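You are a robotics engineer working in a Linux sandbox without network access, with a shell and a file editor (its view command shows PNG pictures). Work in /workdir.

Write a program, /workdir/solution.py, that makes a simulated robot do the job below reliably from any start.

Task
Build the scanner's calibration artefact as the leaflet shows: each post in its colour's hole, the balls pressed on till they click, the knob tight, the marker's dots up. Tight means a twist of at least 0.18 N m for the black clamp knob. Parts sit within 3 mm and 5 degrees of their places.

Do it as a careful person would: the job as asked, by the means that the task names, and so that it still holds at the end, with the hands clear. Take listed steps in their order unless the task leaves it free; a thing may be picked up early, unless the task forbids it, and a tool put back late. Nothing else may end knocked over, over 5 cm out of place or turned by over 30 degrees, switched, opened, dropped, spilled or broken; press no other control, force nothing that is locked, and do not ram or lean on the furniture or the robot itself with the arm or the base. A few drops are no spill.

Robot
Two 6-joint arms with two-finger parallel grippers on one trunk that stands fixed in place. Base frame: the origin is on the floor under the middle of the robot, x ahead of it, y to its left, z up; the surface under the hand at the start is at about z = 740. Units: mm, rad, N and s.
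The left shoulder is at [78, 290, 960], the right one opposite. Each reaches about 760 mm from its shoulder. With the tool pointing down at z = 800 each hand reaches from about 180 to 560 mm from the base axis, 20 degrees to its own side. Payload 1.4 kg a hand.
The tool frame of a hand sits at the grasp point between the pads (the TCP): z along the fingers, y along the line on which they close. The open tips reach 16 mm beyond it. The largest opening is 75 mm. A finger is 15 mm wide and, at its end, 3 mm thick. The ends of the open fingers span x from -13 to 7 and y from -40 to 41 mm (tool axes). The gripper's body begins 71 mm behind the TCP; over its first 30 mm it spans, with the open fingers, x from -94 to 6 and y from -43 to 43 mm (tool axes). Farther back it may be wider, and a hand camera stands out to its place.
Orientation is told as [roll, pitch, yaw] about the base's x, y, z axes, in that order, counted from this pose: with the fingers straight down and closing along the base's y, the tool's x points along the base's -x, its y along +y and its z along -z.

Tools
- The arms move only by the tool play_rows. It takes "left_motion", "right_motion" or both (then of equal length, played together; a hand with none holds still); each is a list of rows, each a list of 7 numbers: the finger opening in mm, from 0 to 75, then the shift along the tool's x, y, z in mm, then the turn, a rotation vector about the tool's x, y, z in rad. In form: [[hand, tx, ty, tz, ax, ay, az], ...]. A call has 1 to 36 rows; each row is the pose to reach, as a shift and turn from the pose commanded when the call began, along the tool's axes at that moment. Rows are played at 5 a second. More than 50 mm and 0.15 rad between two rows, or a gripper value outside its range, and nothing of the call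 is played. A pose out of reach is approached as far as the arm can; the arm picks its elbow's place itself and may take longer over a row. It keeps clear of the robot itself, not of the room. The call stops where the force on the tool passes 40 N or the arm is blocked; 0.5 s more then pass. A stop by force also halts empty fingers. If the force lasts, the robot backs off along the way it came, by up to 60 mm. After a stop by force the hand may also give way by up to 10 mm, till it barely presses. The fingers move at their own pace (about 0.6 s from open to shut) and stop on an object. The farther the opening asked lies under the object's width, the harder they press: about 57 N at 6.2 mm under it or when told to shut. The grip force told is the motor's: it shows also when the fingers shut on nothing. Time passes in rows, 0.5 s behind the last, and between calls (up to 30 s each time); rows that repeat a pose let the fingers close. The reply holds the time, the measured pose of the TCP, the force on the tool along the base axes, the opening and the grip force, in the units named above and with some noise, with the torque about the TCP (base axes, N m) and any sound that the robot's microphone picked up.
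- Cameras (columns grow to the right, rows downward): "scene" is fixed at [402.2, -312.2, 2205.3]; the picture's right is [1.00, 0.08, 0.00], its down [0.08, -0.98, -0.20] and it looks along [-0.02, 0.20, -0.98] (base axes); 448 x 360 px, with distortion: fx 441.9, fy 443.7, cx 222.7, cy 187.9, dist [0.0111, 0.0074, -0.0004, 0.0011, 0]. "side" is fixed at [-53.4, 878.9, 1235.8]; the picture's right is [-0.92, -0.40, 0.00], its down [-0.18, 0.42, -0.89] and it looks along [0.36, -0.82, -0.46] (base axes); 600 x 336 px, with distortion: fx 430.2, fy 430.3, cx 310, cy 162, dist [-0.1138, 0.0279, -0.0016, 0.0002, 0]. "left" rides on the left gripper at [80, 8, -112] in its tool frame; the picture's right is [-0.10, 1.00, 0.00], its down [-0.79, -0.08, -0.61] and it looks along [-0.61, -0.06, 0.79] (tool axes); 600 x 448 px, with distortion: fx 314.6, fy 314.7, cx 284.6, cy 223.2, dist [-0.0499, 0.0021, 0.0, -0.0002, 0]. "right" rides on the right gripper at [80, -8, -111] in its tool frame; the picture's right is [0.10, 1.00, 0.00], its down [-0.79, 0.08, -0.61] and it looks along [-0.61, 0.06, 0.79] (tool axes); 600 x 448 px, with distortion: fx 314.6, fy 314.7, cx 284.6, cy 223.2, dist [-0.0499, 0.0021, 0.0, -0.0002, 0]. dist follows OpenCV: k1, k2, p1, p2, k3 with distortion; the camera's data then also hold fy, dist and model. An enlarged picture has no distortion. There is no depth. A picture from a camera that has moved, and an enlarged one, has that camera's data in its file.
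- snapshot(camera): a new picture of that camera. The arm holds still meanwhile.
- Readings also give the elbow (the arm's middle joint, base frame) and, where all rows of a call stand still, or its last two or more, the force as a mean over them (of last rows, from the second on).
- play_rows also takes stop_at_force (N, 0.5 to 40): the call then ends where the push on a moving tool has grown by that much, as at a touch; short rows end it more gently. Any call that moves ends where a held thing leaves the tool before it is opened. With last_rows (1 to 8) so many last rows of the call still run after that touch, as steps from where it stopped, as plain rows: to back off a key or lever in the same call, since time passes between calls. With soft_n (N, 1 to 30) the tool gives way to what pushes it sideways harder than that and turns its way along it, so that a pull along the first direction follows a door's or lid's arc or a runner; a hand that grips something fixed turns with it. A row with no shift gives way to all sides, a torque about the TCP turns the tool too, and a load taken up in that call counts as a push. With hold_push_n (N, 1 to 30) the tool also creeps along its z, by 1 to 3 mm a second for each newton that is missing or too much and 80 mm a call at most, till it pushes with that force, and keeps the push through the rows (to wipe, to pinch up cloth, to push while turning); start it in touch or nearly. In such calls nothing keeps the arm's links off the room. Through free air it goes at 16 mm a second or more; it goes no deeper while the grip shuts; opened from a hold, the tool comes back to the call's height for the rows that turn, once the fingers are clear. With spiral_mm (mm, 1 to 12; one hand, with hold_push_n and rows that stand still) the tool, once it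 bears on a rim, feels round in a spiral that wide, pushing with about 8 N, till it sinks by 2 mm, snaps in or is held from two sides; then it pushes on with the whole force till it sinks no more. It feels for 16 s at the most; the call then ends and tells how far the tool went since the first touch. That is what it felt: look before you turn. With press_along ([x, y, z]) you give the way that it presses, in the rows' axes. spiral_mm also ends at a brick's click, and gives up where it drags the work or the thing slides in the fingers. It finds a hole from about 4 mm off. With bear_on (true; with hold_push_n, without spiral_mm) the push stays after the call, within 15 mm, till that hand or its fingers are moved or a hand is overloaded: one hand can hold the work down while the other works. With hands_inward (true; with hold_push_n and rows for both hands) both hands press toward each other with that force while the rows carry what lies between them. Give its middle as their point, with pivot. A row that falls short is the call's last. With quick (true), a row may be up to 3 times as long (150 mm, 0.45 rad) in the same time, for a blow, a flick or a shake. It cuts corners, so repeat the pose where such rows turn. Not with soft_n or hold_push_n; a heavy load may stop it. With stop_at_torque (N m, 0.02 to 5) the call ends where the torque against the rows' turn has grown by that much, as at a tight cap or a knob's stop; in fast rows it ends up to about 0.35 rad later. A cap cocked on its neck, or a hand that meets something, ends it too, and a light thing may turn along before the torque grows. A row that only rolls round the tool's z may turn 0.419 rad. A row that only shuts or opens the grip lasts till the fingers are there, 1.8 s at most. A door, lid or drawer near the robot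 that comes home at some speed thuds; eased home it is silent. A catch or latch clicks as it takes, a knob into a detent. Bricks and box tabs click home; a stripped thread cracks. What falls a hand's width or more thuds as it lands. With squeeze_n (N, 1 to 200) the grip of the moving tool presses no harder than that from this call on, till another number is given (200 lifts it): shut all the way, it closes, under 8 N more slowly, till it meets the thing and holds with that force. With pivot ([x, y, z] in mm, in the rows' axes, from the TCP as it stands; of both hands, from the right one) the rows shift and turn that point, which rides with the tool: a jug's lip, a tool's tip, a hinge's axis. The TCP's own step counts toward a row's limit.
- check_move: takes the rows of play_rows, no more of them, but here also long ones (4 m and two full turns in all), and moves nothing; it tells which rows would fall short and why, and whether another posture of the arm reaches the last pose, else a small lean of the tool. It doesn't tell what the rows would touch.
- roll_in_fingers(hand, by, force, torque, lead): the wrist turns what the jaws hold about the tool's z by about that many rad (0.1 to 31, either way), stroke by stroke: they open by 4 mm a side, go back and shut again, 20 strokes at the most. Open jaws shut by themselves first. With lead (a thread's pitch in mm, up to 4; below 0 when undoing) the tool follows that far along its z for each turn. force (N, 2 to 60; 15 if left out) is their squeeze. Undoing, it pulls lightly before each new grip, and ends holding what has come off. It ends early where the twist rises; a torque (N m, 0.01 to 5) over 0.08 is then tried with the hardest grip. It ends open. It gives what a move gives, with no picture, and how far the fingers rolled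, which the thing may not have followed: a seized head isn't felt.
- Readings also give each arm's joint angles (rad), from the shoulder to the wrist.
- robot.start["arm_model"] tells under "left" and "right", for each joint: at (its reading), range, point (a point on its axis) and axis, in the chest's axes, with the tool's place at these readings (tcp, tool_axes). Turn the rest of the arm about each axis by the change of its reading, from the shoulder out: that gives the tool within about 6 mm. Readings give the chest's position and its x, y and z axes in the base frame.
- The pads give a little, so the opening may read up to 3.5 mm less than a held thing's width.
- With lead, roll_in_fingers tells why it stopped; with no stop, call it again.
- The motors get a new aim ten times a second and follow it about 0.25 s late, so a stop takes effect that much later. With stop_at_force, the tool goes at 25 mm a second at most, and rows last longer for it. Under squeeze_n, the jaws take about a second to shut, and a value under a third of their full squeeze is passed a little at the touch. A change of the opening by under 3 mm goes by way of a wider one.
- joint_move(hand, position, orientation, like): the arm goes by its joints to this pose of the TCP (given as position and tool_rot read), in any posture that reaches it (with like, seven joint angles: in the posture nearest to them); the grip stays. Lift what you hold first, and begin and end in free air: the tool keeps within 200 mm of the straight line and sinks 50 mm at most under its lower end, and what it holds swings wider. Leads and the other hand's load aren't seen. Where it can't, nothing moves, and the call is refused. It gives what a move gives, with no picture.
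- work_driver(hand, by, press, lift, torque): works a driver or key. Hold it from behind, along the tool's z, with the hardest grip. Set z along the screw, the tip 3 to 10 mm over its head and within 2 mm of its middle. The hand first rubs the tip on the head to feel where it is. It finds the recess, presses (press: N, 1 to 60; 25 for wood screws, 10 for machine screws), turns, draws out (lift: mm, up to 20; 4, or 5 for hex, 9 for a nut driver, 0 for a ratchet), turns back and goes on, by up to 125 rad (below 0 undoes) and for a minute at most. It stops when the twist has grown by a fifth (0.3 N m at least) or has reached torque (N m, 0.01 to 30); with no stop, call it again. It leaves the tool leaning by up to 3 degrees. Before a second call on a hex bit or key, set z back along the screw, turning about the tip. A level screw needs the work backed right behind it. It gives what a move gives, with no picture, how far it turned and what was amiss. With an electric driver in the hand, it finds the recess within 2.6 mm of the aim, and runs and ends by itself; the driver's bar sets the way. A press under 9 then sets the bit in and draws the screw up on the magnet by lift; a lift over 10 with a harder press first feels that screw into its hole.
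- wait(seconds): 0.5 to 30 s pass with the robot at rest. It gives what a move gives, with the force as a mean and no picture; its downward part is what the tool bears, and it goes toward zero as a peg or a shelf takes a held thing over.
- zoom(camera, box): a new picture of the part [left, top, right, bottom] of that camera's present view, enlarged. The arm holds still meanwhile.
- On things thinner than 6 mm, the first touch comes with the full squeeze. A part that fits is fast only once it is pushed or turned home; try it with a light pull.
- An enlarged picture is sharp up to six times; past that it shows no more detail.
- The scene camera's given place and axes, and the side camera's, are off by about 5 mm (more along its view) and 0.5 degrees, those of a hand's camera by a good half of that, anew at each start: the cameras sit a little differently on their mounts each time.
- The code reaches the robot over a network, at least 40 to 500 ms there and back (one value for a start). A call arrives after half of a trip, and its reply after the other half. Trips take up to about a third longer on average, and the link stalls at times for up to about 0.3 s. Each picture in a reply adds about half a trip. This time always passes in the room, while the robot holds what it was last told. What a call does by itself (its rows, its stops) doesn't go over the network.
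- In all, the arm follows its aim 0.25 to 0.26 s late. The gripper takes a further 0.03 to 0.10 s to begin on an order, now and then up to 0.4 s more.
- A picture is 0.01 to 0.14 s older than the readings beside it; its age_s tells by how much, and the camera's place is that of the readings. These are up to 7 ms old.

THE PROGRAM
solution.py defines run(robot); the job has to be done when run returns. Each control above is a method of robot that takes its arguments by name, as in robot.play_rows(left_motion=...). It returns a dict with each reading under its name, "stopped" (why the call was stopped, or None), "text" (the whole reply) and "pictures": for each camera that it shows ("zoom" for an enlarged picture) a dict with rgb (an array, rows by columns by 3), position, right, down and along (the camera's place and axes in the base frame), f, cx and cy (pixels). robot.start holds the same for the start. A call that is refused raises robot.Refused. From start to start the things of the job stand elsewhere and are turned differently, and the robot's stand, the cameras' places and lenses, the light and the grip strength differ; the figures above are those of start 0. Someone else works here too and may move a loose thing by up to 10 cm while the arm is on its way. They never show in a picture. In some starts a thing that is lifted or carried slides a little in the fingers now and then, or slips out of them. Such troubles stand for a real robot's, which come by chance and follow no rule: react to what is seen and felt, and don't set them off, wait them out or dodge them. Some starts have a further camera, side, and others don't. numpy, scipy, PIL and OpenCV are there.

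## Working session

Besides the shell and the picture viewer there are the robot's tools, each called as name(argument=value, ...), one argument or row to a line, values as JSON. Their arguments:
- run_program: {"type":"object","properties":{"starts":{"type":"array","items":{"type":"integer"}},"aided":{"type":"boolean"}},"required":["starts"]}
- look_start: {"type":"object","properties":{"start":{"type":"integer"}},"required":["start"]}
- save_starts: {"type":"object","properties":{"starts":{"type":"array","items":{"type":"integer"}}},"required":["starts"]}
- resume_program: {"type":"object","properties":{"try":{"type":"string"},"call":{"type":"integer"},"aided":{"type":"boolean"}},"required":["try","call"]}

Start 0 reads:
time_s: 0.0
left_position: [302.6, 146.4, 961.2]
left_tool_rot: [0.007, -0.012, -0.012]
left_force: [-0.6, 0.5, -0.4]
left_torque: [0.02, 0.0, 0.01]
left_grip_width: 75.3
left_grasp_force: 0.0
left_joint angles: [0.499, 0.199, 0.0, 1.679, 1.257, 1.581, 0.487]
left_elbow: [122.0, 266.0, 1220.6]
right_position: [300.9, -139.6, 993.8]
right_tool_rot: [0.014, 0.005, 0.014]
right_force: [0.4, -0.3, -0.4]
right_torque: [0.09, -0.01, -0.01]
right_grip_width: 75.1
right_grasp_force: 0.0
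right_joint angles: [0.506, 0.209, 0.0, 1.541, 1.389, 1.557, 0.494]
right_elbow: [125.1, -263.3, 1218.7]
chest position: [0.1, 0.1, 959.9]
chest axes: [[1.0, 0.0004, 0.0], [-0.0004, 1.0, 0.0], [0.0, 0.0, 1.0]]
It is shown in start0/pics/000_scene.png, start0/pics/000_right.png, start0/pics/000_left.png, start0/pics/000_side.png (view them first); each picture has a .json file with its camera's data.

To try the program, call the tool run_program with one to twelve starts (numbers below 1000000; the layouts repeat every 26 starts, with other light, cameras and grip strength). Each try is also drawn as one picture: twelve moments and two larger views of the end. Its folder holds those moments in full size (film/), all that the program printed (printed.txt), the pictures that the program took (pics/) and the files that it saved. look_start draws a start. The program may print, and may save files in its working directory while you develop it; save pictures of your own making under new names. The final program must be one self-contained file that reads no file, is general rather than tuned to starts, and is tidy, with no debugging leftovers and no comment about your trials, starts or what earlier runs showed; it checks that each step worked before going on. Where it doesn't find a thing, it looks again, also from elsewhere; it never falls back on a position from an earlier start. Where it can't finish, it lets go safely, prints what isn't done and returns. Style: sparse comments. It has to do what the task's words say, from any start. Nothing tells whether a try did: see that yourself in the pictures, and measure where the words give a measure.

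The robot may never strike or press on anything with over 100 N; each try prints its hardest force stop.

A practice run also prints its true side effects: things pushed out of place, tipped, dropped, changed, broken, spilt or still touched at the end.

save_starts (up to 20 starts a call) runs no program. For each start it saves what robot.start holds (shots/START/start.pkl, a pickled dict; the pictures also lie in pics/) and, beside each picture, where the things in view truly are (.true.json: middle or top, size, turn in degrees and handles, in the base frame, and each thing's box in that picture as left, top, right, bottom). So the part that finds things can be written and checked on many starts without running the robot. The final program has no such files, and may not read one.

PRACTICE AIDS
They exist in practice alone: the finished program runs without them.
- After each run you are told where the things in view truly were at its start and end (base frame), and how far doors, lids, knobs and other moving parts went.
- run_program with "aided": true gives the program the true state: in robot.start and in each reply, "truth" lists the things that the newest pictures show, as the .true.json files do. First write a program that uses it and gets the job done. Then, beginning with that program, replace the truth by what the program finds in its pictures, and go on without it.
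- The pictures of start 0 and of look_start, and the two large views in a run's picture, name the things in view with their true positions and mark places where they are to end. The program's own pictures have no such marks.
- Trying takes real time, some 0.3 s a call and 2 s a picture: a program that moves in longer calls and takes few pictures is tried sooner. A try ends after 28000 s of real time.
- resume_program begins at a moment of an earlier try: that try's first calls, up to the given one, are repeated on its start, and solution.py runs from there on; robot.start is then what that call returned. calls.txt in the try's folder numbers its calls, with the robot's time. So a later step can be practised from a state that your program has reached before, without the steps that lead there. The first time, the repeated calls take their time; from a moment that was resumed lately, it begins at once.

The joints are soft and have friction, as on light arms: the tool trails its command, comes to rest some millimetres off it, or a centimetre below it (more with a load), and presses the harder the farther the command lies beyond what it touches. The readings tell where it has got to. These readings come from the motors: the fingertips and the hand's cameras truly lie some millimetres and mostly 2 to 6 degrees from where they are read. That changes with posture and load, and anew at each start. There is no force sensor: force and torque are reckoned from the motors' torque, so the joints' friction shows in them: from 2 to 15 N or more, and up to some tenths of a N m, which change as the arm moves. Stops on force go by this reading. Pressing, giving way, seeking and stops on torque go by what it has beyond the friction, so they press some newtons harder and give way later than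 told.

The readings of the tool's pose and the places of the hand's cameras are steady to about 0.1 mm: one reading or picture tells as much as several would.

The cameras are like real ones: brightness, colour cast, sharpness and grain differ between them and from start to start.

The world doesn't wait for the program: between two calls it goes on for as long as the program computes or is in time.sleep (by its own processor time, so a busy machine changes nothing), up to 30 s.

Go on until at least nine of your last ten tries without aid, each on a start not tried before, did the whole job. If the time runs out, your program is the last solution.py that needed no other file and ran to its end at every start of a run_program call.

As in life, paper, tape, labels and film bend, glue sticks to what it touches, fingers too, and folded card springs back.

```bash
cd /workdir; ls -laR . | head -50; cat start0/pics/*.json; nproc; python3 -V; pip list 2>/dev/null
```

```text
.:
total 16
drwxr-xr-x  4 agent agent 4096 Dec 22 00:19 .
drwxr-xr-x 22 root  root  4096 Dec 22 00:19 ..
drwxr-xr-x  2 agent agent 4096 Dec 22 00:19 pics
drwxr-xr-x  3 agent agent 4096 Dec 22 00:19 start0

./pics:
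total 8
drwxr-xr-x 2 agent agent 4096 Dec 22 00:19 .
drwxr-xr-x 4 agent agent 4096 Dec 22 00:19 ..

./start0:
total 12
drwxr-xr-x 3 agent agent 4096 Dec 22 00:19 .
drwxr-xr-x 4 agent agent 4096 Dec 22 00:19 ..
drwxr-xr-x 2 agent agent 4096 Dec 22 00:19 pics

./start0/pics:
total 1184
drwxr-xr-x 2 agent agent   4096 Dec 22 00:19 .
drwxr-xr-x 3 agent agent   4096 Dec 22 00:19 ..
-rw-r--r-- 1 agent agent    271 Jan  1  1970 000_left.json
-rw-r--r-- 1 agent agent 334190 Jan  1  1970 000_left.png
-rw-r--r-- 1 agent agent    272 Jan  1  1970 000_right.json
-rw-r--r-- 1 agent agent 339603 Jan  1  1970 000_right.png
-rw-r--r-- 1 agent agent    273 Jan  1  1970 000_scene.json
-rw-r--r-- 1 agent agent 234719 Jan  1  1970 000_scene.png
-rw-r--r-- 1 agent agent    273 Jan  1  1970 000_side.json
-rw-r--r-- 1 agent agent 271113 Jan  1  1970 000_side.png
{"position": [221.5, 155.2, 1072.3], "right": [0.1088, 0.994, 0.0076], "down": [0.7786, -0.0899, 0.6211], "along": [0.618, -0.0617, -0.7838], "f": 314.6, "cx": 284.6, "cy": 223.2, "fy": 314.7, "dist": [-0.0499, 0.0021, 0.0, -0.0002, 0], "model": "radial", "age_s": 0.022}{"position": [221.0, -150.3, 1105.2], "right": [-0.1112, 0.9937, 0.0141], "down": [0.7886, 0.0796, 0.6097], "along": [0.6047, 0.0789, -0.7925], "f": 314.6, "cx": 284.6, "cy": 223.2, "fy": 314.7, "dist": [-0.0499, 0.0021, 0.0, -0.0002, 0], "model": "radial", "age_s": 0.03}{"position": [402.2, -312.2, 2205.3], "right": [0.9967, 0.0807, 0.0], "down": [0.0791, -0.9771, -0.1978], "along": [-0.016, 0.1971, -0.9803], "f": 441.9, "cx": 222.7, "cy": 187.9, "fy": 443.7, "dist": [0.0111, 0.0074, -0.0004, 0.0011, 0], "model": "radial", "age_s": 0.038}{"position": [-53.4, 878.9, 1235.8], "right": [-0.9156, -0.4021, 0.0], "down": [-0.183, 0.4166, -0.8905], "along": [0.3581, -0.8153,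 -0.455], "f": 430.2, "cx": 310.0, "cy": 162.0, "fy": 430.3, "dist": [-0.1138, 0.0279, -0.0016, 0.0002, 0], "model": "radial", "age_s": 0.04}2
Python 3.13.15
```

View /workdir/start0/pics/000_scene.png

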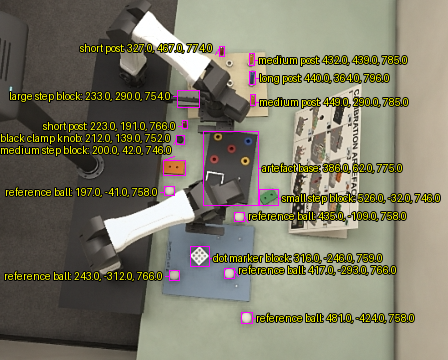

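View /workdir/start0/pics/000_right.png

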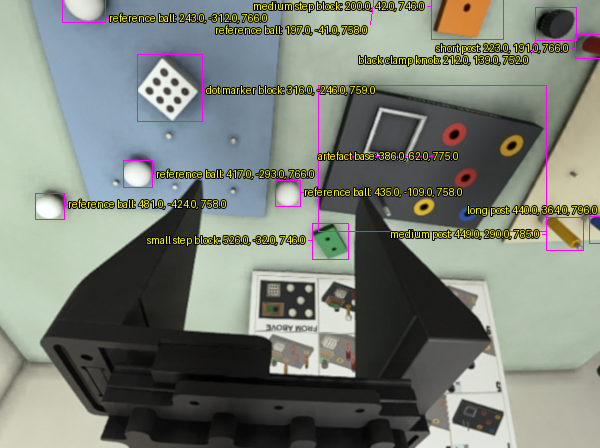

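View /workdir/start0/pics/000_left.png

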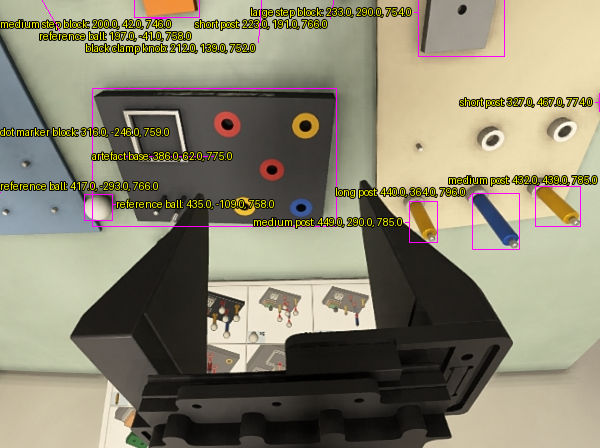

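View /workdir/start0/pics/000_side.png

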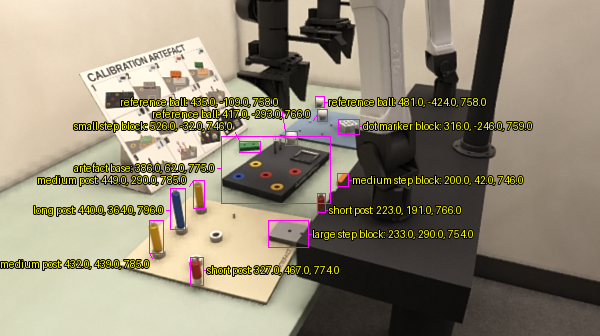

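save_starts(
  starts=[0,1,2,3,4,5,6,7,8,9,10,11,12,13,14,15,16,17,18,19],
)

```text
shots/0: start.pkl, pics/000_scene.true.json, pics/000_right.true.json, pics/000_left.true.json, pics/000_side.true.json
shots/1: start.pkl, pics/000_scene.true.json, pics/000_right.true.json, pics/000_left.true.json, pics/000_side.true.json
shots/2: start.pkl, pics/000_scene.true.json, pics/000_right.true.json, pics/000_left.true.json, pics/000_side.true.json
shots/3: start.pkl, pics/000_scene.true.json, pics/000_right.true.json, pics/000_left.true.json, pics/000_side.true.json
shots/4: start.pkl, pics/000_scene.true.json, pics/000_right.true.json, pics/000_left.true.json, pics/000_side.true.json
shots/5: start.pkl, pics/000_scene.true.json, pics/000_right.true.json, pics/000_left.true.json, pics/000_side.true.json
shots/6: start.pkl, pics/000_scene.true.json, pics/000_right.true.json, pics/000_left.true.json, pics/000_side.true.json
shots/7: start.pkl, pics/000_scene.true.json, pics/000_right.true.json, pics/000_left.true.json, pics/000_side.true.json
shots/8: start.pkl, pics/000_scene.true.json, pics/000_right.true.json, pics/000_left.true.json, pics/000_side.true.json
shots/9: start.pkl, pics/000_scene.true.json, pics/000_right.true.json, pics/000_left.true.json, pics/000_side.true.json
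shots/10: start.pkl, pics/000_scene.true.json, pics/000_right.true.json, pics/000_left.true.json, pics/000_side.true.json
shots/11: start.pkl, pics/000_scene.true.json, pics/000_right.true.json, pics/000_left.true.json, pics/000_side.true.json
shots/12: start.pkl, pics/000_scene.true.json, pics/000_right.true.json, pics/000_left.true.json, pics/000_side.true.json
shots/13: start.pkl, pics/000_scene.true.json, pics/000_right.true.json, pics/000_left.true.json, pics/000_side.true.json
shots/14: start.pkl, pics/000_scene.true.json, pics/000_right.true.json, pics/000_left.true.json, pics/000_side.true.json
shots/15: start.pkl, pics/000_scene.true.json, pics/000_right.true.json, pics/000_left.true.json, pics/000_side.true.json
shots/16: start.pkl, pics/000_scene.true.json, pics/000_right.true.json, pics/000_left.true.json, pics/000_side.true.json
shots/17: start.pkl, pics/000_scene.true.json, pics/000_right.true.json, pics/000_left.true.json, pics/000_side.true.json
shots/18: start.pkl, pics/000_scene.true.json, pics/000_right.true.json, pics/000_left.true.json, pics/000_side.true.json
shots/19: start.pkl, pics/000_scene.true.json, pics/000_right.true.json, pics/000_left.true.json, pics/000_side.true.json
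```

```bash
cd /workdir; ls -R shots | head -40; python3 -c "
import numpy, scipy, cv2, PIL; print(numpy.__version__, scipy.__version__, cv2.__version__, PIL.__version__)
import importlib
for m in ['matplotlib','sklearn','torch','mujoco','skimage','numba']:
    try: importlib.import_module(m); print(m,'ok')
    except Exception as e: print(m,'no')
"; free -g; which gcc g++
```

```text
shots:
0
1
10
11
12
13
14
15
16
17
18
19
2
3
4
5
6
7
8
9

shots/0:
pics
start.pkl

shots/0/pics:
000_left.json
000_left.png
000_left.true.json
000_right.json
000_right.png
000_right.true.json
000_scene.json
000_scene.png
000_scene.true.json
000_side.json
000_side.png
000_side.true.json

2.3.5 1.16.1 4.12.0 12.3.0
matplotlib no
sklearn no
torch no
mujoco ok
skimage no
numba no
               total        used        free      shared  buff/cache   available
Mem:               3           0           3           0           0           3
Swap:              0           0           0which: no gcc in (/usr/local/sbin:/usr/local/bin:/usr/sbin:/usr/bin:/sbin:/bin)
which: no g++ in (/usr/local/sbin:/usr/local/bin:/usr/sbin:/usr/bin:/sbin:/bin)
```

```bash
cd /workdir; cat shots/0/pics/000_scene.true.json; echo; python3 -c "
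import pickle
s=pickle.load(open('shots/0/start.pkl','rb'))
for k,v in s.items():
    if k=='pictures':
        for c,p in v.items(): print(c,{a:(b if a!='rgb' else b.shape) for a,b in p.items()})
    else: print(k,v)
"
```

```text
{"time_s": 0.0, "things": [{"name": "artefact base", "centre": [386.0, 62.0, 775.0], "size": [240.0, 160.0, 70.0], "yaw": -94.0, "tilt": 0, "foot_top_z": [740.0, 810.0], "box": [203, 131, 258, 205]}, {"name": "long post", "centre": [440.0, 364.0, 796.0], "size": [16.0, 16.0, 96.0], "yaw": -84.0, "tilt": 0, "foot_top_z": [748.0, 844.0], "box": [249, 71, 255, 84]}, {"name": "medium post", "centre": [432.0, 439.0, 785.0], "size": [16.0, 16.0, 74.0], "yaw": -84.0, "tilt": 0, "foot_top_z": [748.0, 822.0], "box": [249, 53, 254, 65]}, {"name": "short post", "centre": [223.0, 191.0, 766.0], "size": [16.0, 16.0, 52.0], "yaw": -167.0, "tilt": 0, "foot_top_z": [740.0, 792.0], "box": [182, 120, 187, 128]}, {"name": "medium post", "centre": [449.0, 290.0, 785.0], "size": [16.0, 16.0, 74.0], "yaw": -84.0, "tilt": 0, "foot_top_z": [748.0, 822.0], "box": [250, 94, 255, 105]}, {"name": "short post", "centre": [327.0, 467.0, 774.0], "size": [16.0, 16.0, 52.0], "yaw": -66.0, "tilt": 0, "foot_top_z": [748.0, 800.0], "box": [219, 46, 224, 56]}, {"name": "large step block", "centre": [233.0, 290.0, 754.0], "size": [88.0, 54.0, 12.0], "yaw": -177.0, "tilt": 0, "foot_top_z": [748.0, 760.0], "box": [177, 90, 199, 107]}, {"name": "medium step block", "centre": [200.0, 42.0, 746.0], "size": [72.0, 44.0, 12.0], "yaw": -179.0, "tilt": 0, "foot_top_z": [740.0, 752.0], "box": [163, 160, 185, 175]}, {"name": "small step block", "centre": [526.0, -32.0, 746.0], "size": [56.0, 34.0, 12.0], "yaw": 35.0, "tilt": 0, "foot_top_z": [740.0, 752.0], "box": [259, 189, 278, 205]}, {"name":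 "dot marker block", "centre": [316.0, -246.0, 759.0], "size": [44.0, 44.0, 22.0], "yaw": 48.0, "tilt": 0, "foot_top_z": [748.0, 770.0], "box": [190, 246, 209, 266]}, {"name": "reference ball", "centre": [243.0, -312.0, 766.0], "size": [31.0, 32.0, 36.0], "yaw": -28.0, "tilt": 0, "foot_top_z": [748.0, 784.0], "box": [169, 270, 179, 280]}, {"name": "reference ball", "centre": [197.0, -41.0, 758.0], "size": [31.0, 32.0, 36.0], "yaw": 32.0, "tilt": 0, "foot_top_z": [740.0, 776.0], "box": [164, 186, 174, 195]}, {"name": "reference ball", "centre": [481.0, -424.0, 758.0], "size": [31.0, 32.0, 36.0], "yaw": -63.0, "tilt": 0, "foot_top_z": [740.0, 776.0], "box": [241, 312, 252, 323]}, {"name": "reference ball", "centre": [417.0, -293.0, 766.0], "size": [31.0, 32.0, 36.0], "yaw": -23.0, "tilt": 0, "foot_top_z": [748.0, 784.0], "box": [224, 268, 234, 278]}, {"name": "reference ball", "centre": [435.0, -109.0, 758.0], "size": [31.0, 32.0, 36.0], "yaw": -29.0, "tilt": 0, "foot_top_z": [740.0, 776.0], "box": [234, 212, 244, 221]}, {"name": "black clamp knob", "centre": [212.0, 139.0, 752.0], "size": [26.0, 26.0, 25.0], "yaw": -172.0, "tilt": 0, "foot_top_z": [740.0, 765.0], "box": [176, 135, 184, 144]}]}
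stopped None
text time_s: 0.0
left_position: [302.6, 146.4, 961.2]
left_tool_rot: [0.007, -0.012, -0.012]
left_force: [-0.6, 0.5, -0.4]
left_torque: [0.02, 0.0, 0.01]
left_grip_width: 75.3
left_grasp_force: 0.0
left_joint angles: [0.499, 0.199, 0.0, 1.679, 1.257, 1.581, 0.487]
left_elbow: [122.0, 266.0, 1220.6]
right_position: [300.9, -139.6, 993.8]
right_tool_rot: [0.014, 0.005, 0.014]
right_force: [0.4, -0.3, -0.4]
right_torque: [0.09, -0.01, -0.01]
right_grip_width: 75.1
right_grasp_force: 0.0
right_joint angles: [0.506, 0.209, 0.0, 1.541, 1.389, 1.557, 0.494]
right_elbow: [125.1, -263.3, 1218.7]
chest position: [0.1, 0.1, 959.9]
chest axes: [[1.0, 0.0004, 0.0], [-0.0004, 1.0, 0.0], [0.0, 0.0, 1.0]]
time_s 0.0
left_position [302.6, 146.4, 961.2]
left_tool_rot [0.007, -0.012, -0.012]
left_force [-0.6, 0.5, -0.4]
left_torque [0.02, 0.0, 0.01]
left_grip_width 75.3
left_grasp_force 0.0
left_joint angles [0.499, 0.199, 0.0, 1.679, 1.257, 1.581, 0.487]
left_elbow [122.0, 266.0, 1220.6]
right_position [300.9, -139.6, 993.8]
right_tool_rot [0.014, 0.005, 0.014]
right_force [0.4, -0.3, -0.4]
right_torque [0.09, -0.01, -0.01]
right_grip_width 75.1
right_grasp_force 0.0
right_joint angles [0.506, 0.209, 0.0, 1.541, 1.389, 1.557, 0.494]
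right_elbow [125.1, -263.3, 1218.7]
chest position [0.1, 0.1, 959.9]
chest axes [[1.0, 0.0004, 0.0], [-0.0004, 1.0, 0.0], [0.0, 0.0, 1.0]]
scene {'position': array([ 402.2, -312.2, 2205.3]), 'right': array([0.9967, 0.0807, 0.    ]), 'down': array([ 0.0791, -0.9771, -0.1978]), 'along': array([-0.016 ,  0.1971, -0.9803]), 'f': 441.9, 'cx': 222.7, 'cy': 187.9, 'fy': 443.7, 'dist': array([ 0.0111,  0.0074, -0.0004,  0.0011,  0.    ]), 'model': 'radial', 'age_s': 0.038, 'rgb': (360, 448, 3)}
right {'position': array([ 221. , -150.3, 1105.2]), 'right': array([-0.1112,  0.9937,  0.0141]), 'down': array([0.7886, 0.0796, 0.6097]), 'along': array([ 0.6047,  0.0789, -0.7925]), 'f': 314.6, 'cx': 284.6, 'cy': 223.2, 'fy': 314.7, 'dist': array([-0.0499,  0.0021,  0.    , -0.0002,  0.    ]), 'model': 'radial', 'age_s': 0.03, 'rgb': (448, 600, 3)}
left {'position': array([ 221.5,  155.2, 1072.3]), 'right': array([0.1088, 0.994 , 0.0076]), 'down': array([ 0.7786, -0.0899,  0.6211]), 'along': array([ 0.618 , -0.0617, -0.7838]), 'f': 314.6, 'cx': 284.6, 'cy': 223.2, 'fy': 314.7, 'dist': array([-0.0499,  0.0021,  0.    , -0.0002,  0.    ]), 'model': 'radial', 'age_s': 0.022, 'rgb': (448, 600, 3)}
side {'position': array([ -53.4,  878.9, 1235.8]), 'right': array([-0.9156, -0.4021,  0.    ]), 'down': array([-0.183 ,  0.4166, -0.8905]), 'along': array([ 0.3581, -0.8153, -0.455 ]), 'f': 430.2, 'cx': 310.0, 'cy': 162.0, 'fy': 430.3, 'dist': array([-0.1138,  0.0279, -0.0016,  0.0002,  0.    ]), 'model': 'radial', 'age_s': 0.04, 'rgb': (336, 600, 3)}
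arm_model {'left': {'at': [0.49934, 0.19827, 0.0, 1.67901, 1.25646, 1.58197, 0.4873], 'range': [[-2.58309, 3.01942], [-1.53589, 2.05949], [0.0, 0.0], [0.03491, 3.05433], [-1.53589, 1.53589], [0.03491, 3.10669], [-2.05949, 2.05949]], 'point': [[60.0, 300.0, -40.9], [77.5, 290.4, 0.0], [77.5, 290.4, 0.0], [123.2, 265.5, 258.8], [344.1, 145.0, 242.1], [379.3, 125.8, 168.4], [345.1, 144.9, 132.8]], 'axis': [[0.0, 0.0, -1.0], [0.4789, 0.8779, 0.0], [0.0, 0.0, 0.0], [0.4789, 0.8779, 0.0], [0.4789, 0.8779, 0.0], [0.8778, -0.4789, 0.0079], [-0.0122, -0.006, 0.9999]], 'slides': [False, False, False, False, False, False, False], 'tcp': [302.7, 146.2, 1.3], 'tool_axes': [[-0.9999, 0.0121, -0.0122], [0.0121, 0.9999, 0.0061], [0.0122, 0.006, -0.9999]]}, 'right': {'at': [0.50667, 0.20892, 0.0, 1.5406, 1.38946, 1.55666, 0.49393], 'range': [[-2.58309, 3.01942], [-1.53589, 2.05949], [0.0, 0.0], [0.03491, 3.05433], [-1.53589, 1.53589], [0.03491, 3.10669], [-2.05949, 2.05949]], 'point': [[60.0, -300.0, -40.9], [77.5, -290.3, 0.0], [77.5, -290.3, 0.0], [125.4, -263.7, 258.3], [345.5, -141.5, 273.7], [380.2, -122.3, 199.8], [345.5, -141.0, 164.4]], 'axis': [[0.0, 0.0, 1.0], [-0.4853, 0.8744, 0.0], [0.0, 0.0, 0.0], [-0.4853, 0.8744, 0.0], [-0.4853, 0.8744, 0.0], [-0.8744, -0.4853, -0.0026], [-0.0046, 0.0136, -0.9999]], 'slides': [False, False, False, False, False, False, False], 'tcp': [300.9, -139.8, 33.7], 'tool_axes': [[-0.9999, -0.0128, 0.0044], [-0.0128, 0.9998, 0.0136], [-0.0046, 0.0136, -0.9999]]}}
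```

```bash
cd /workdir; mkdir -p v; python3 -c "
from PIL import Image
ims=[Image.open(f'shots/{i}/pics/000_scene.png') for i in range(20)]
print([i.size for i in ims])
for k in range(2):
    W=Image.new('RGB',(448*4,360*3))
    for j,i in enumerate(ims[k*12:k*12+12]): W.paste(i,((j%4)*448,(j//4)*360))
    W.save(f'v/scenes{k}.png')
"
```

```text
[(448, 360), (448, 360), (448, 360), (448, 360), (448, 360), (448, 360), (448, 360), (448, 360), (448, 360), (448, 360), (448, 360), (448, 360), (448, 360), (448, 360), (448, 360), (448, 360), (448, 360), (448, 360), (448, 360), (448, 360)]
```

View /workdir/v/scenes0.png

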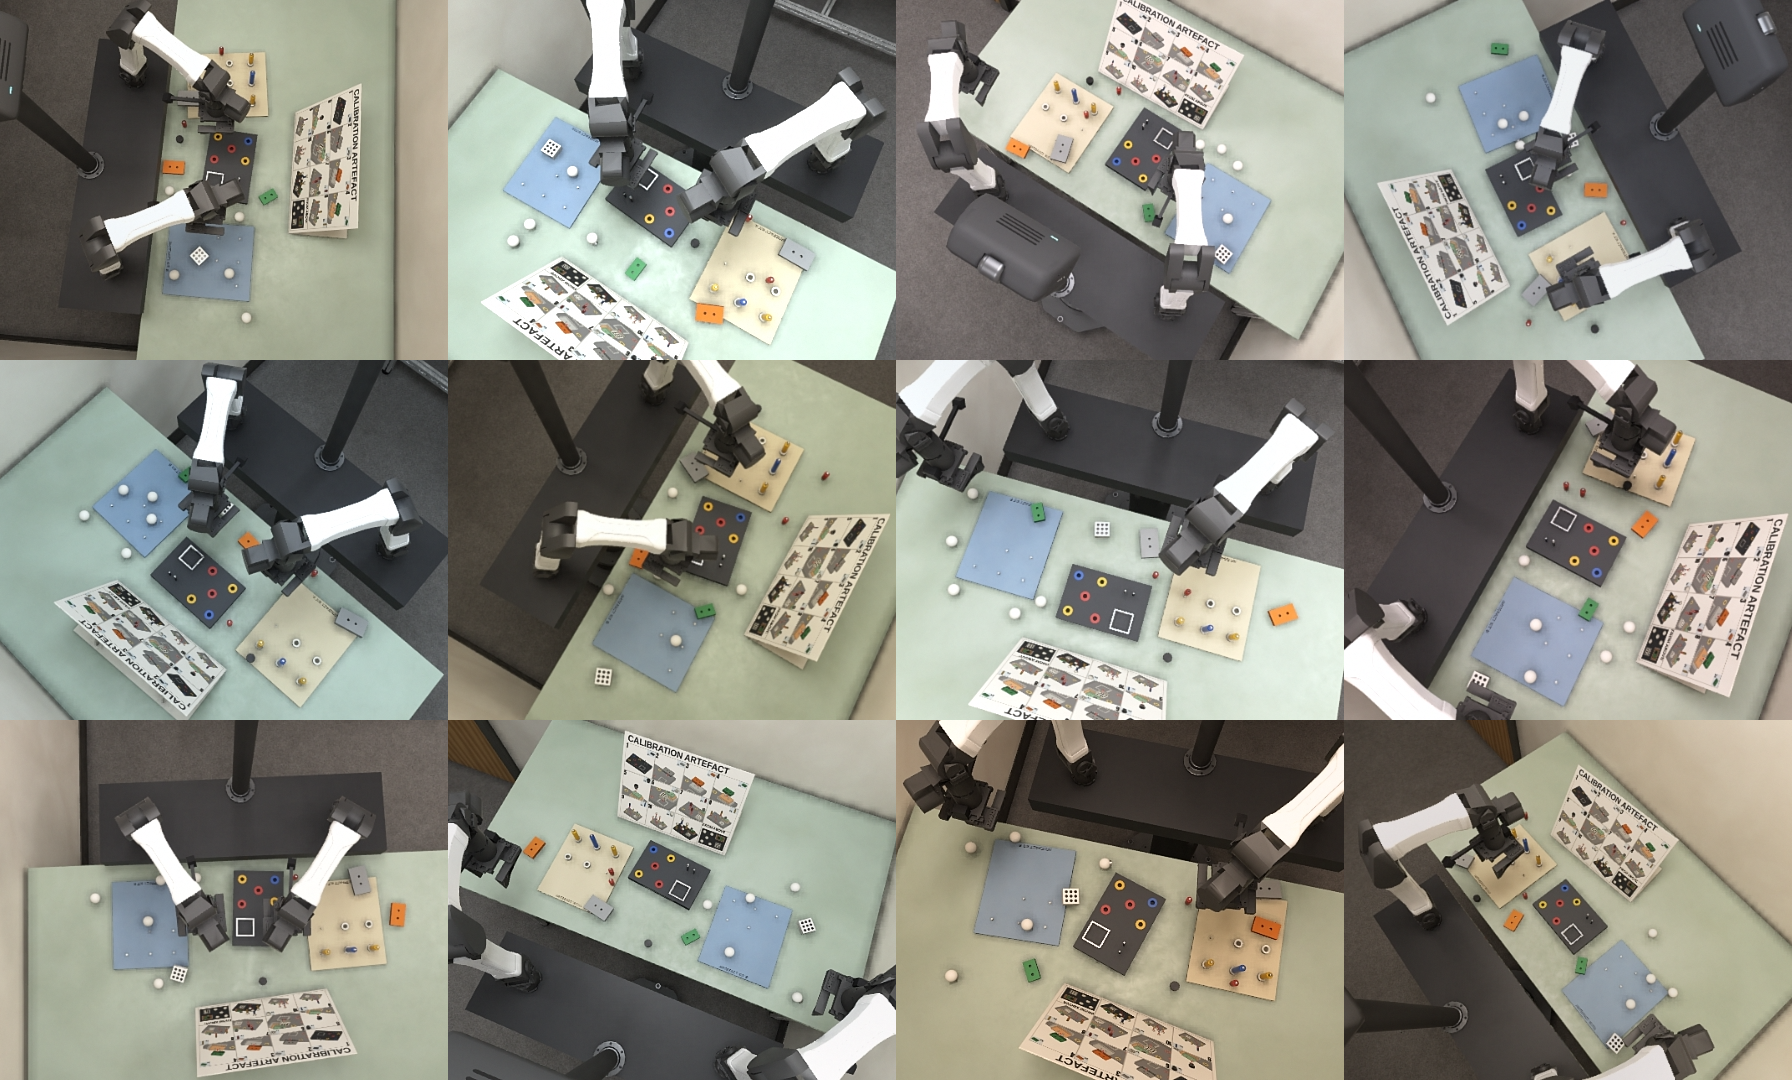

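```bash
cd /workdir; cat > solution.py <<'E'
import numpy as np
from PIL import Image
def run(robot):
    print([a for a in dir(robot) if not a.startswith('_')])
    print(robot.start.keys())
    for i,(cam,box) in enumerate([('scene',[165,5,315,140]),('scene',[170,10,245,70]),('scene',[235,20,310,80]),('scene',[165,60,240,120]),('scene',[230,75,305,135]),('scene',[180,115,270,190]),('scene',[80,100,190,200])]):
        r=robot.zoom(camera=cam,box=box)
        print(r.keys())
        print(r['text'])
        p=r['pictures']['zoom']
        print({k:(v if k!='rgb' else v.shape) for k,v in p.items()})
E
```

```text
(no output)
```

run_program(
  starts=[9],
  aided=true,
)

```text
start 9: the program ran to its end; ended at 1 s after 7 calls; force stops 0; side effects: none; picture: runs/002_start9/film.png
truly, at the start (base frame, mm): artefact base middle [551.0, 61.0, 775.0], turned -97.0 degrees; long post middle [552.0, 339.0, 796.0], turned -92.0 degrees; medium post middle [555.0, 414.0, 785.0], turned -92.0 degrees; short post middle [479.0, 246.0, 774.0], turned 71.0 degrees; medium post middle [550.0, 265.0, 785.0], turned -92.0 degrees; short post middle [444.0, 229.0, 774.0], turned -144.0 degrees; large step block middle [350.0, 238.0, 754.0], turned 79.0 degrees; medium step block middle [470.0, 550.0, 746.0], turned -11.0 degrees; small step block middle [372.0, -86.0, 746.0], turned -40.0 degrees; dot marker block middle [546.0, -431.0, 751.0], turned 36.0 degrees; reference ball middle [566.0, -226.0, 766.0], turned -147.0 degrees; reference ball middle [368.0, -220.0, 766.0], turned -81.0 degrees; reference ball middle [661.0, -357.0, 758.0], turned 163.0 degrees; reference ball middle [494.0, -100.0, 758.0], turned 97.0 degrees; reference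 ball middle [314.0, -466.0, 754.0], turned -27.0 degrees; black clamp knob middle [299.0, 36.0, 752.0], turned 19.0 degrees
truly, at the end (base frame, mm): artefact base middle [551.0, 61.0, 775.0], turned -97.0 degrees; long post middle [552.0, 339.0, 796.0], turned -92.0 degrees; medium post middle [555.0, 414.0, 785.0], turned -92.0 degrees; short post middle [479.0, 246.0, 774.0], turned 71.0 degrees; medium post middle [550.0, 265.0, 785.0], turned -92.0 degrees; short post middle [444.0, 229.0, 774.0], turned -144.0 degrees; large step block middle [350.0, 238.0, 754.0], turned 79.0 degrees; medium step block middle [470.0, 550.0, 746.0], turned -11.0 degrees; small step block middle [372.0, -86.0, 746.0], turned -40.0 degrees; dot marker block middle [546.0, -431.0, 751.0], turned 36.0 degrees; reference ball middle [566.0, -226.0, 766.0], turned -147.0 degrees; reference ball middle [368.0, -220.0, 766.0], turned -81.0 degrees; reference ball middle [661.0, -357.0, 758.0], turned 163.0 degrees; reference ball middle [494.0, -100.0, 758.0], turned 97.0 degrees; reference ball middle [314.0, -466.0, 754.0], turned -27.0 degrees; black clamp knob middle [299.0, 36.0, 752.0], turned 19.0 degrees
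f': 929.4, 'cx': 177.8, 'cy': 485.8, 'age_s': 0.064, 'rgb': (358, 448, 3)}
dict_keys(['stopped', 'text', '5.98 times; it has an f, cx and cy of its own', 'truth', 'pictures'])
5.98 times; it has an f, cx and cy of its own
{'position': array([ 140.8, -105.2, 1877.2]), 'right': array([ 0.3628, -0.9319,  0.    ]), 'down': array([-0.8939, -0.348 , -0.2826]), 'along': array([ 0.2634,  0.1025, -0.9592]), 'f': 2076.5, 'cx': 315.2, 'cy': 1057.9, 'age_s': 0.078, 'rgb': (358, 448, 3)}
dict_keys(['stopped', 'text', '5.98 times; it has an f, cx and cy of its own', 'truth', 'pictures'])
5.98 times; it has an f, cx and cy of its own
{'position': array([ 140.8, -105.2, 1877.2]), 'right': array([ 0.3628, -0.9319,  0.    ]), 'down': array([-0.8939, -0.348 , -0.2826]), 'along': array([ 0.2634,  0.1025, -0.9592]), 'f': 2076.5, 'cx': -72.9, 'cy': 998.1, 'age_s': 0.082, 'rgb': (358, 448, 3)}
dict_keys(['stopped', 'text', '5.98 times; it has an f, cx and cy of its own', 'truth', 'pictures'])
5.98 times; it has an f, cx and cy of its own
{'position': array([ 140.8, -105.2, 1877.2]), 'right': array([ 0.3628, -0.9319,  0.    ]), 'down': array([-0.8939, -0.348 , -0.2826]), 'along': array([ 0.2634,  0.1025, -0.9592]), 'f': 2074.2, 'cx': 344.8, 'cy': 760.9, 'age_s': 0.063, 'rgb': (358, 448, 3)}
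dict_keys(['stopped', 'text', '5.98 times; it has an f, cx and cy of its own', 'truth', 'pictures'])
5.98 times; it has an f, cx and cy of its own
{'position': array([ 140.8, -105.2, 1877.2]), 'right': array([ 0.3628, -0.9319,  0.    ]), 'down': array([-0.8939, -0.348 , -0.2826]), 'along': array([ 0.2634,  0.1025, -0.9592]), 'f': 2076.5, 'cx': -43.5, 'cy': 672.2, 'age_s': 0.077, 'rgb': (358, 448, 3)}
dict_keys(['stopped', 'text', '4.80 times; it has an f, cx and cy of its own', 'truth', 'pictures'])
4.80 times; it has an f, cx and cy of its own
{'position': array([ 140.8, -105.2, 1877.2]), 'right': array([ 0.3628, -0.9319,  0.    ]), 'down': array([-0.8939, -0.348 , -0.2826]), 'along': array([ 0.2634,  0.1025, -0.9592]), 'f': 1666.8, 'cx': 212.9, 'cy': 348.3, 'age_s': 0.081, 'rgb': (358, 448, 3)}
dict_keys(['stopped', 'text', '3.60 times; it has an f, cx and cy of its own', 'truth', 'pictures'])
3.60 times; it has an f, cx and cy of its own
{'position': array([ 140.8, -105.2, 1877.2]), 'right': array([ 0.3628, -0.9319,  0.    ]), 'down': array([-0.8939, -0.348 , -0.2826]), 'along': array([ 0.2634,  0.1025, -0.9592]), 'f': 1249.4, 'cx': 539.3, 'cy': 314.8, 'age_s': 0.095, 'rgb': (358, 448, 3)}
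```

```bash
cd /workdir; ls -R runs/002_start9; head -c 1500 runs/002_start9/printed.txt; cat runs/002_start9/calls.txt; python3 -c "
from PIL import Image
import glob
fs=sorted(glob.glob('runs/002_start9/pics/*zoom*.png'))
W=Image.new('RGB',(896*2,716*2))
for j,f in enumerate(fs[1:5]): W.paste(Image.open(f).resize((896,716),Image.LANCZOS),((j%2)*896,(j//2)*716))
W.save('v/a.png')
W=Image.new('RGB',(896*2,716))
for j,f in enumerate(fs[5:7]): W.paste(Image.open(f).resize((896,716),Image.LANCZOS),((j%2)*896,(j//2)*716))
W.save('v/b.png')
"
```

```text
runs/002_start9:
calls.txt
film
film.png
pics
printed.txt
solution.py

runs/002_start9/film:
00_0s.png
01_0s.png
02_0s.png
03_0s.png
04_0s.png
05_0s.png
06_1s.png
07_1s.png
08_1s.png
09_1s.png
10_1s.png
11_1s.png

runs/002_start9/pics:
000_left.json
000_left.png
000_right.json
000_right.png
000_scene.json
000_scene.png
000_side.json
000_side.png
001_zoom.json
001_zoom.png
002_zoom.json
002_zoom.png
003_zoom.json
003_zoom.png
004_zoom.json
004_zoom.png
005_zoom.json
005_zoom.png
006_zoom.json
006_zoom.png
007_zoom.json
007_zoom.png
['Refused', 'start']
dict_keys(['stopped', 'text', 'time_s', 'left_position', 'left_tool_rot', 'left_force', 'left_torque', 'left_grip_width', 'left_grasp_force', 'left_joint angles', 'left_elbow', 'right_position', 'right_tool_rot', 'right_force', 'right_torque', 'right_grip_width', 'right_grasp_force', 'right_joint angles', 'right_elbow', 'chest position', 'chest axes', 'truth', 'pictures', 'arm_model'])
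dict_keys(['stopped', 'text', '2.68 times; it has an f, cx and cy of its own', 'truth', 'pictures'])
2.68 times; it has an f, cx and cy of its own
{'position': array([ 140.8, -105.2, 1877.2]), 'right': array([ 0.3628, -0.9319,  0.    ]), 'down': array([-0.8939, -0.348 , -0.2826]), 'along': array([ 0.2634,  0.1025, -0.9592]), 'f': 929.4, 'cx': 177.8, 'cy': 485.8, 'age_s': 0.064, 'rgb': (358, 448, 3)}
dict_keys(['stopped', 'text', '5.98 times; it has an f, cx and cy of its own', 'truth', 'pictures'])
5.98 times; it has an f, cx and cy of its own
{'position': array([ 140.8, -105.2, 1877.2]), 'right': array([ 0.3628, -0.9319,  0.    ]), 'down': array([-0.8939, -0.348 , -0.2826]), 'along': array([ 0.2634,  0.1025, -0.9592]), 'f': 2076.5, 'cx': 315.2, 'cy': 1057.9, 'age_s': 0.078, 'rgb': (358, 448, 3)}
dict_keys(['stopped', 'text', '5.98 times; it has an f, cx and cy of its own', 'truth', 'pictures'])
5.98 times; it has an f, cx and cy of its own
{'position': array([ 140.8, -105.2, 1877.2]), 'right': array([ 0.3628, -0.9319,  0.    ]), 'down': array([-0.8939, -0.348 , -0.2826]), 1 0.1 s zoom
2 0.3 s zoom
3 0.4 s zoom
4 0.6 s zoom
5 0.8 s zoom
6 1.0 s zoom
7 1.1 s zoom
```

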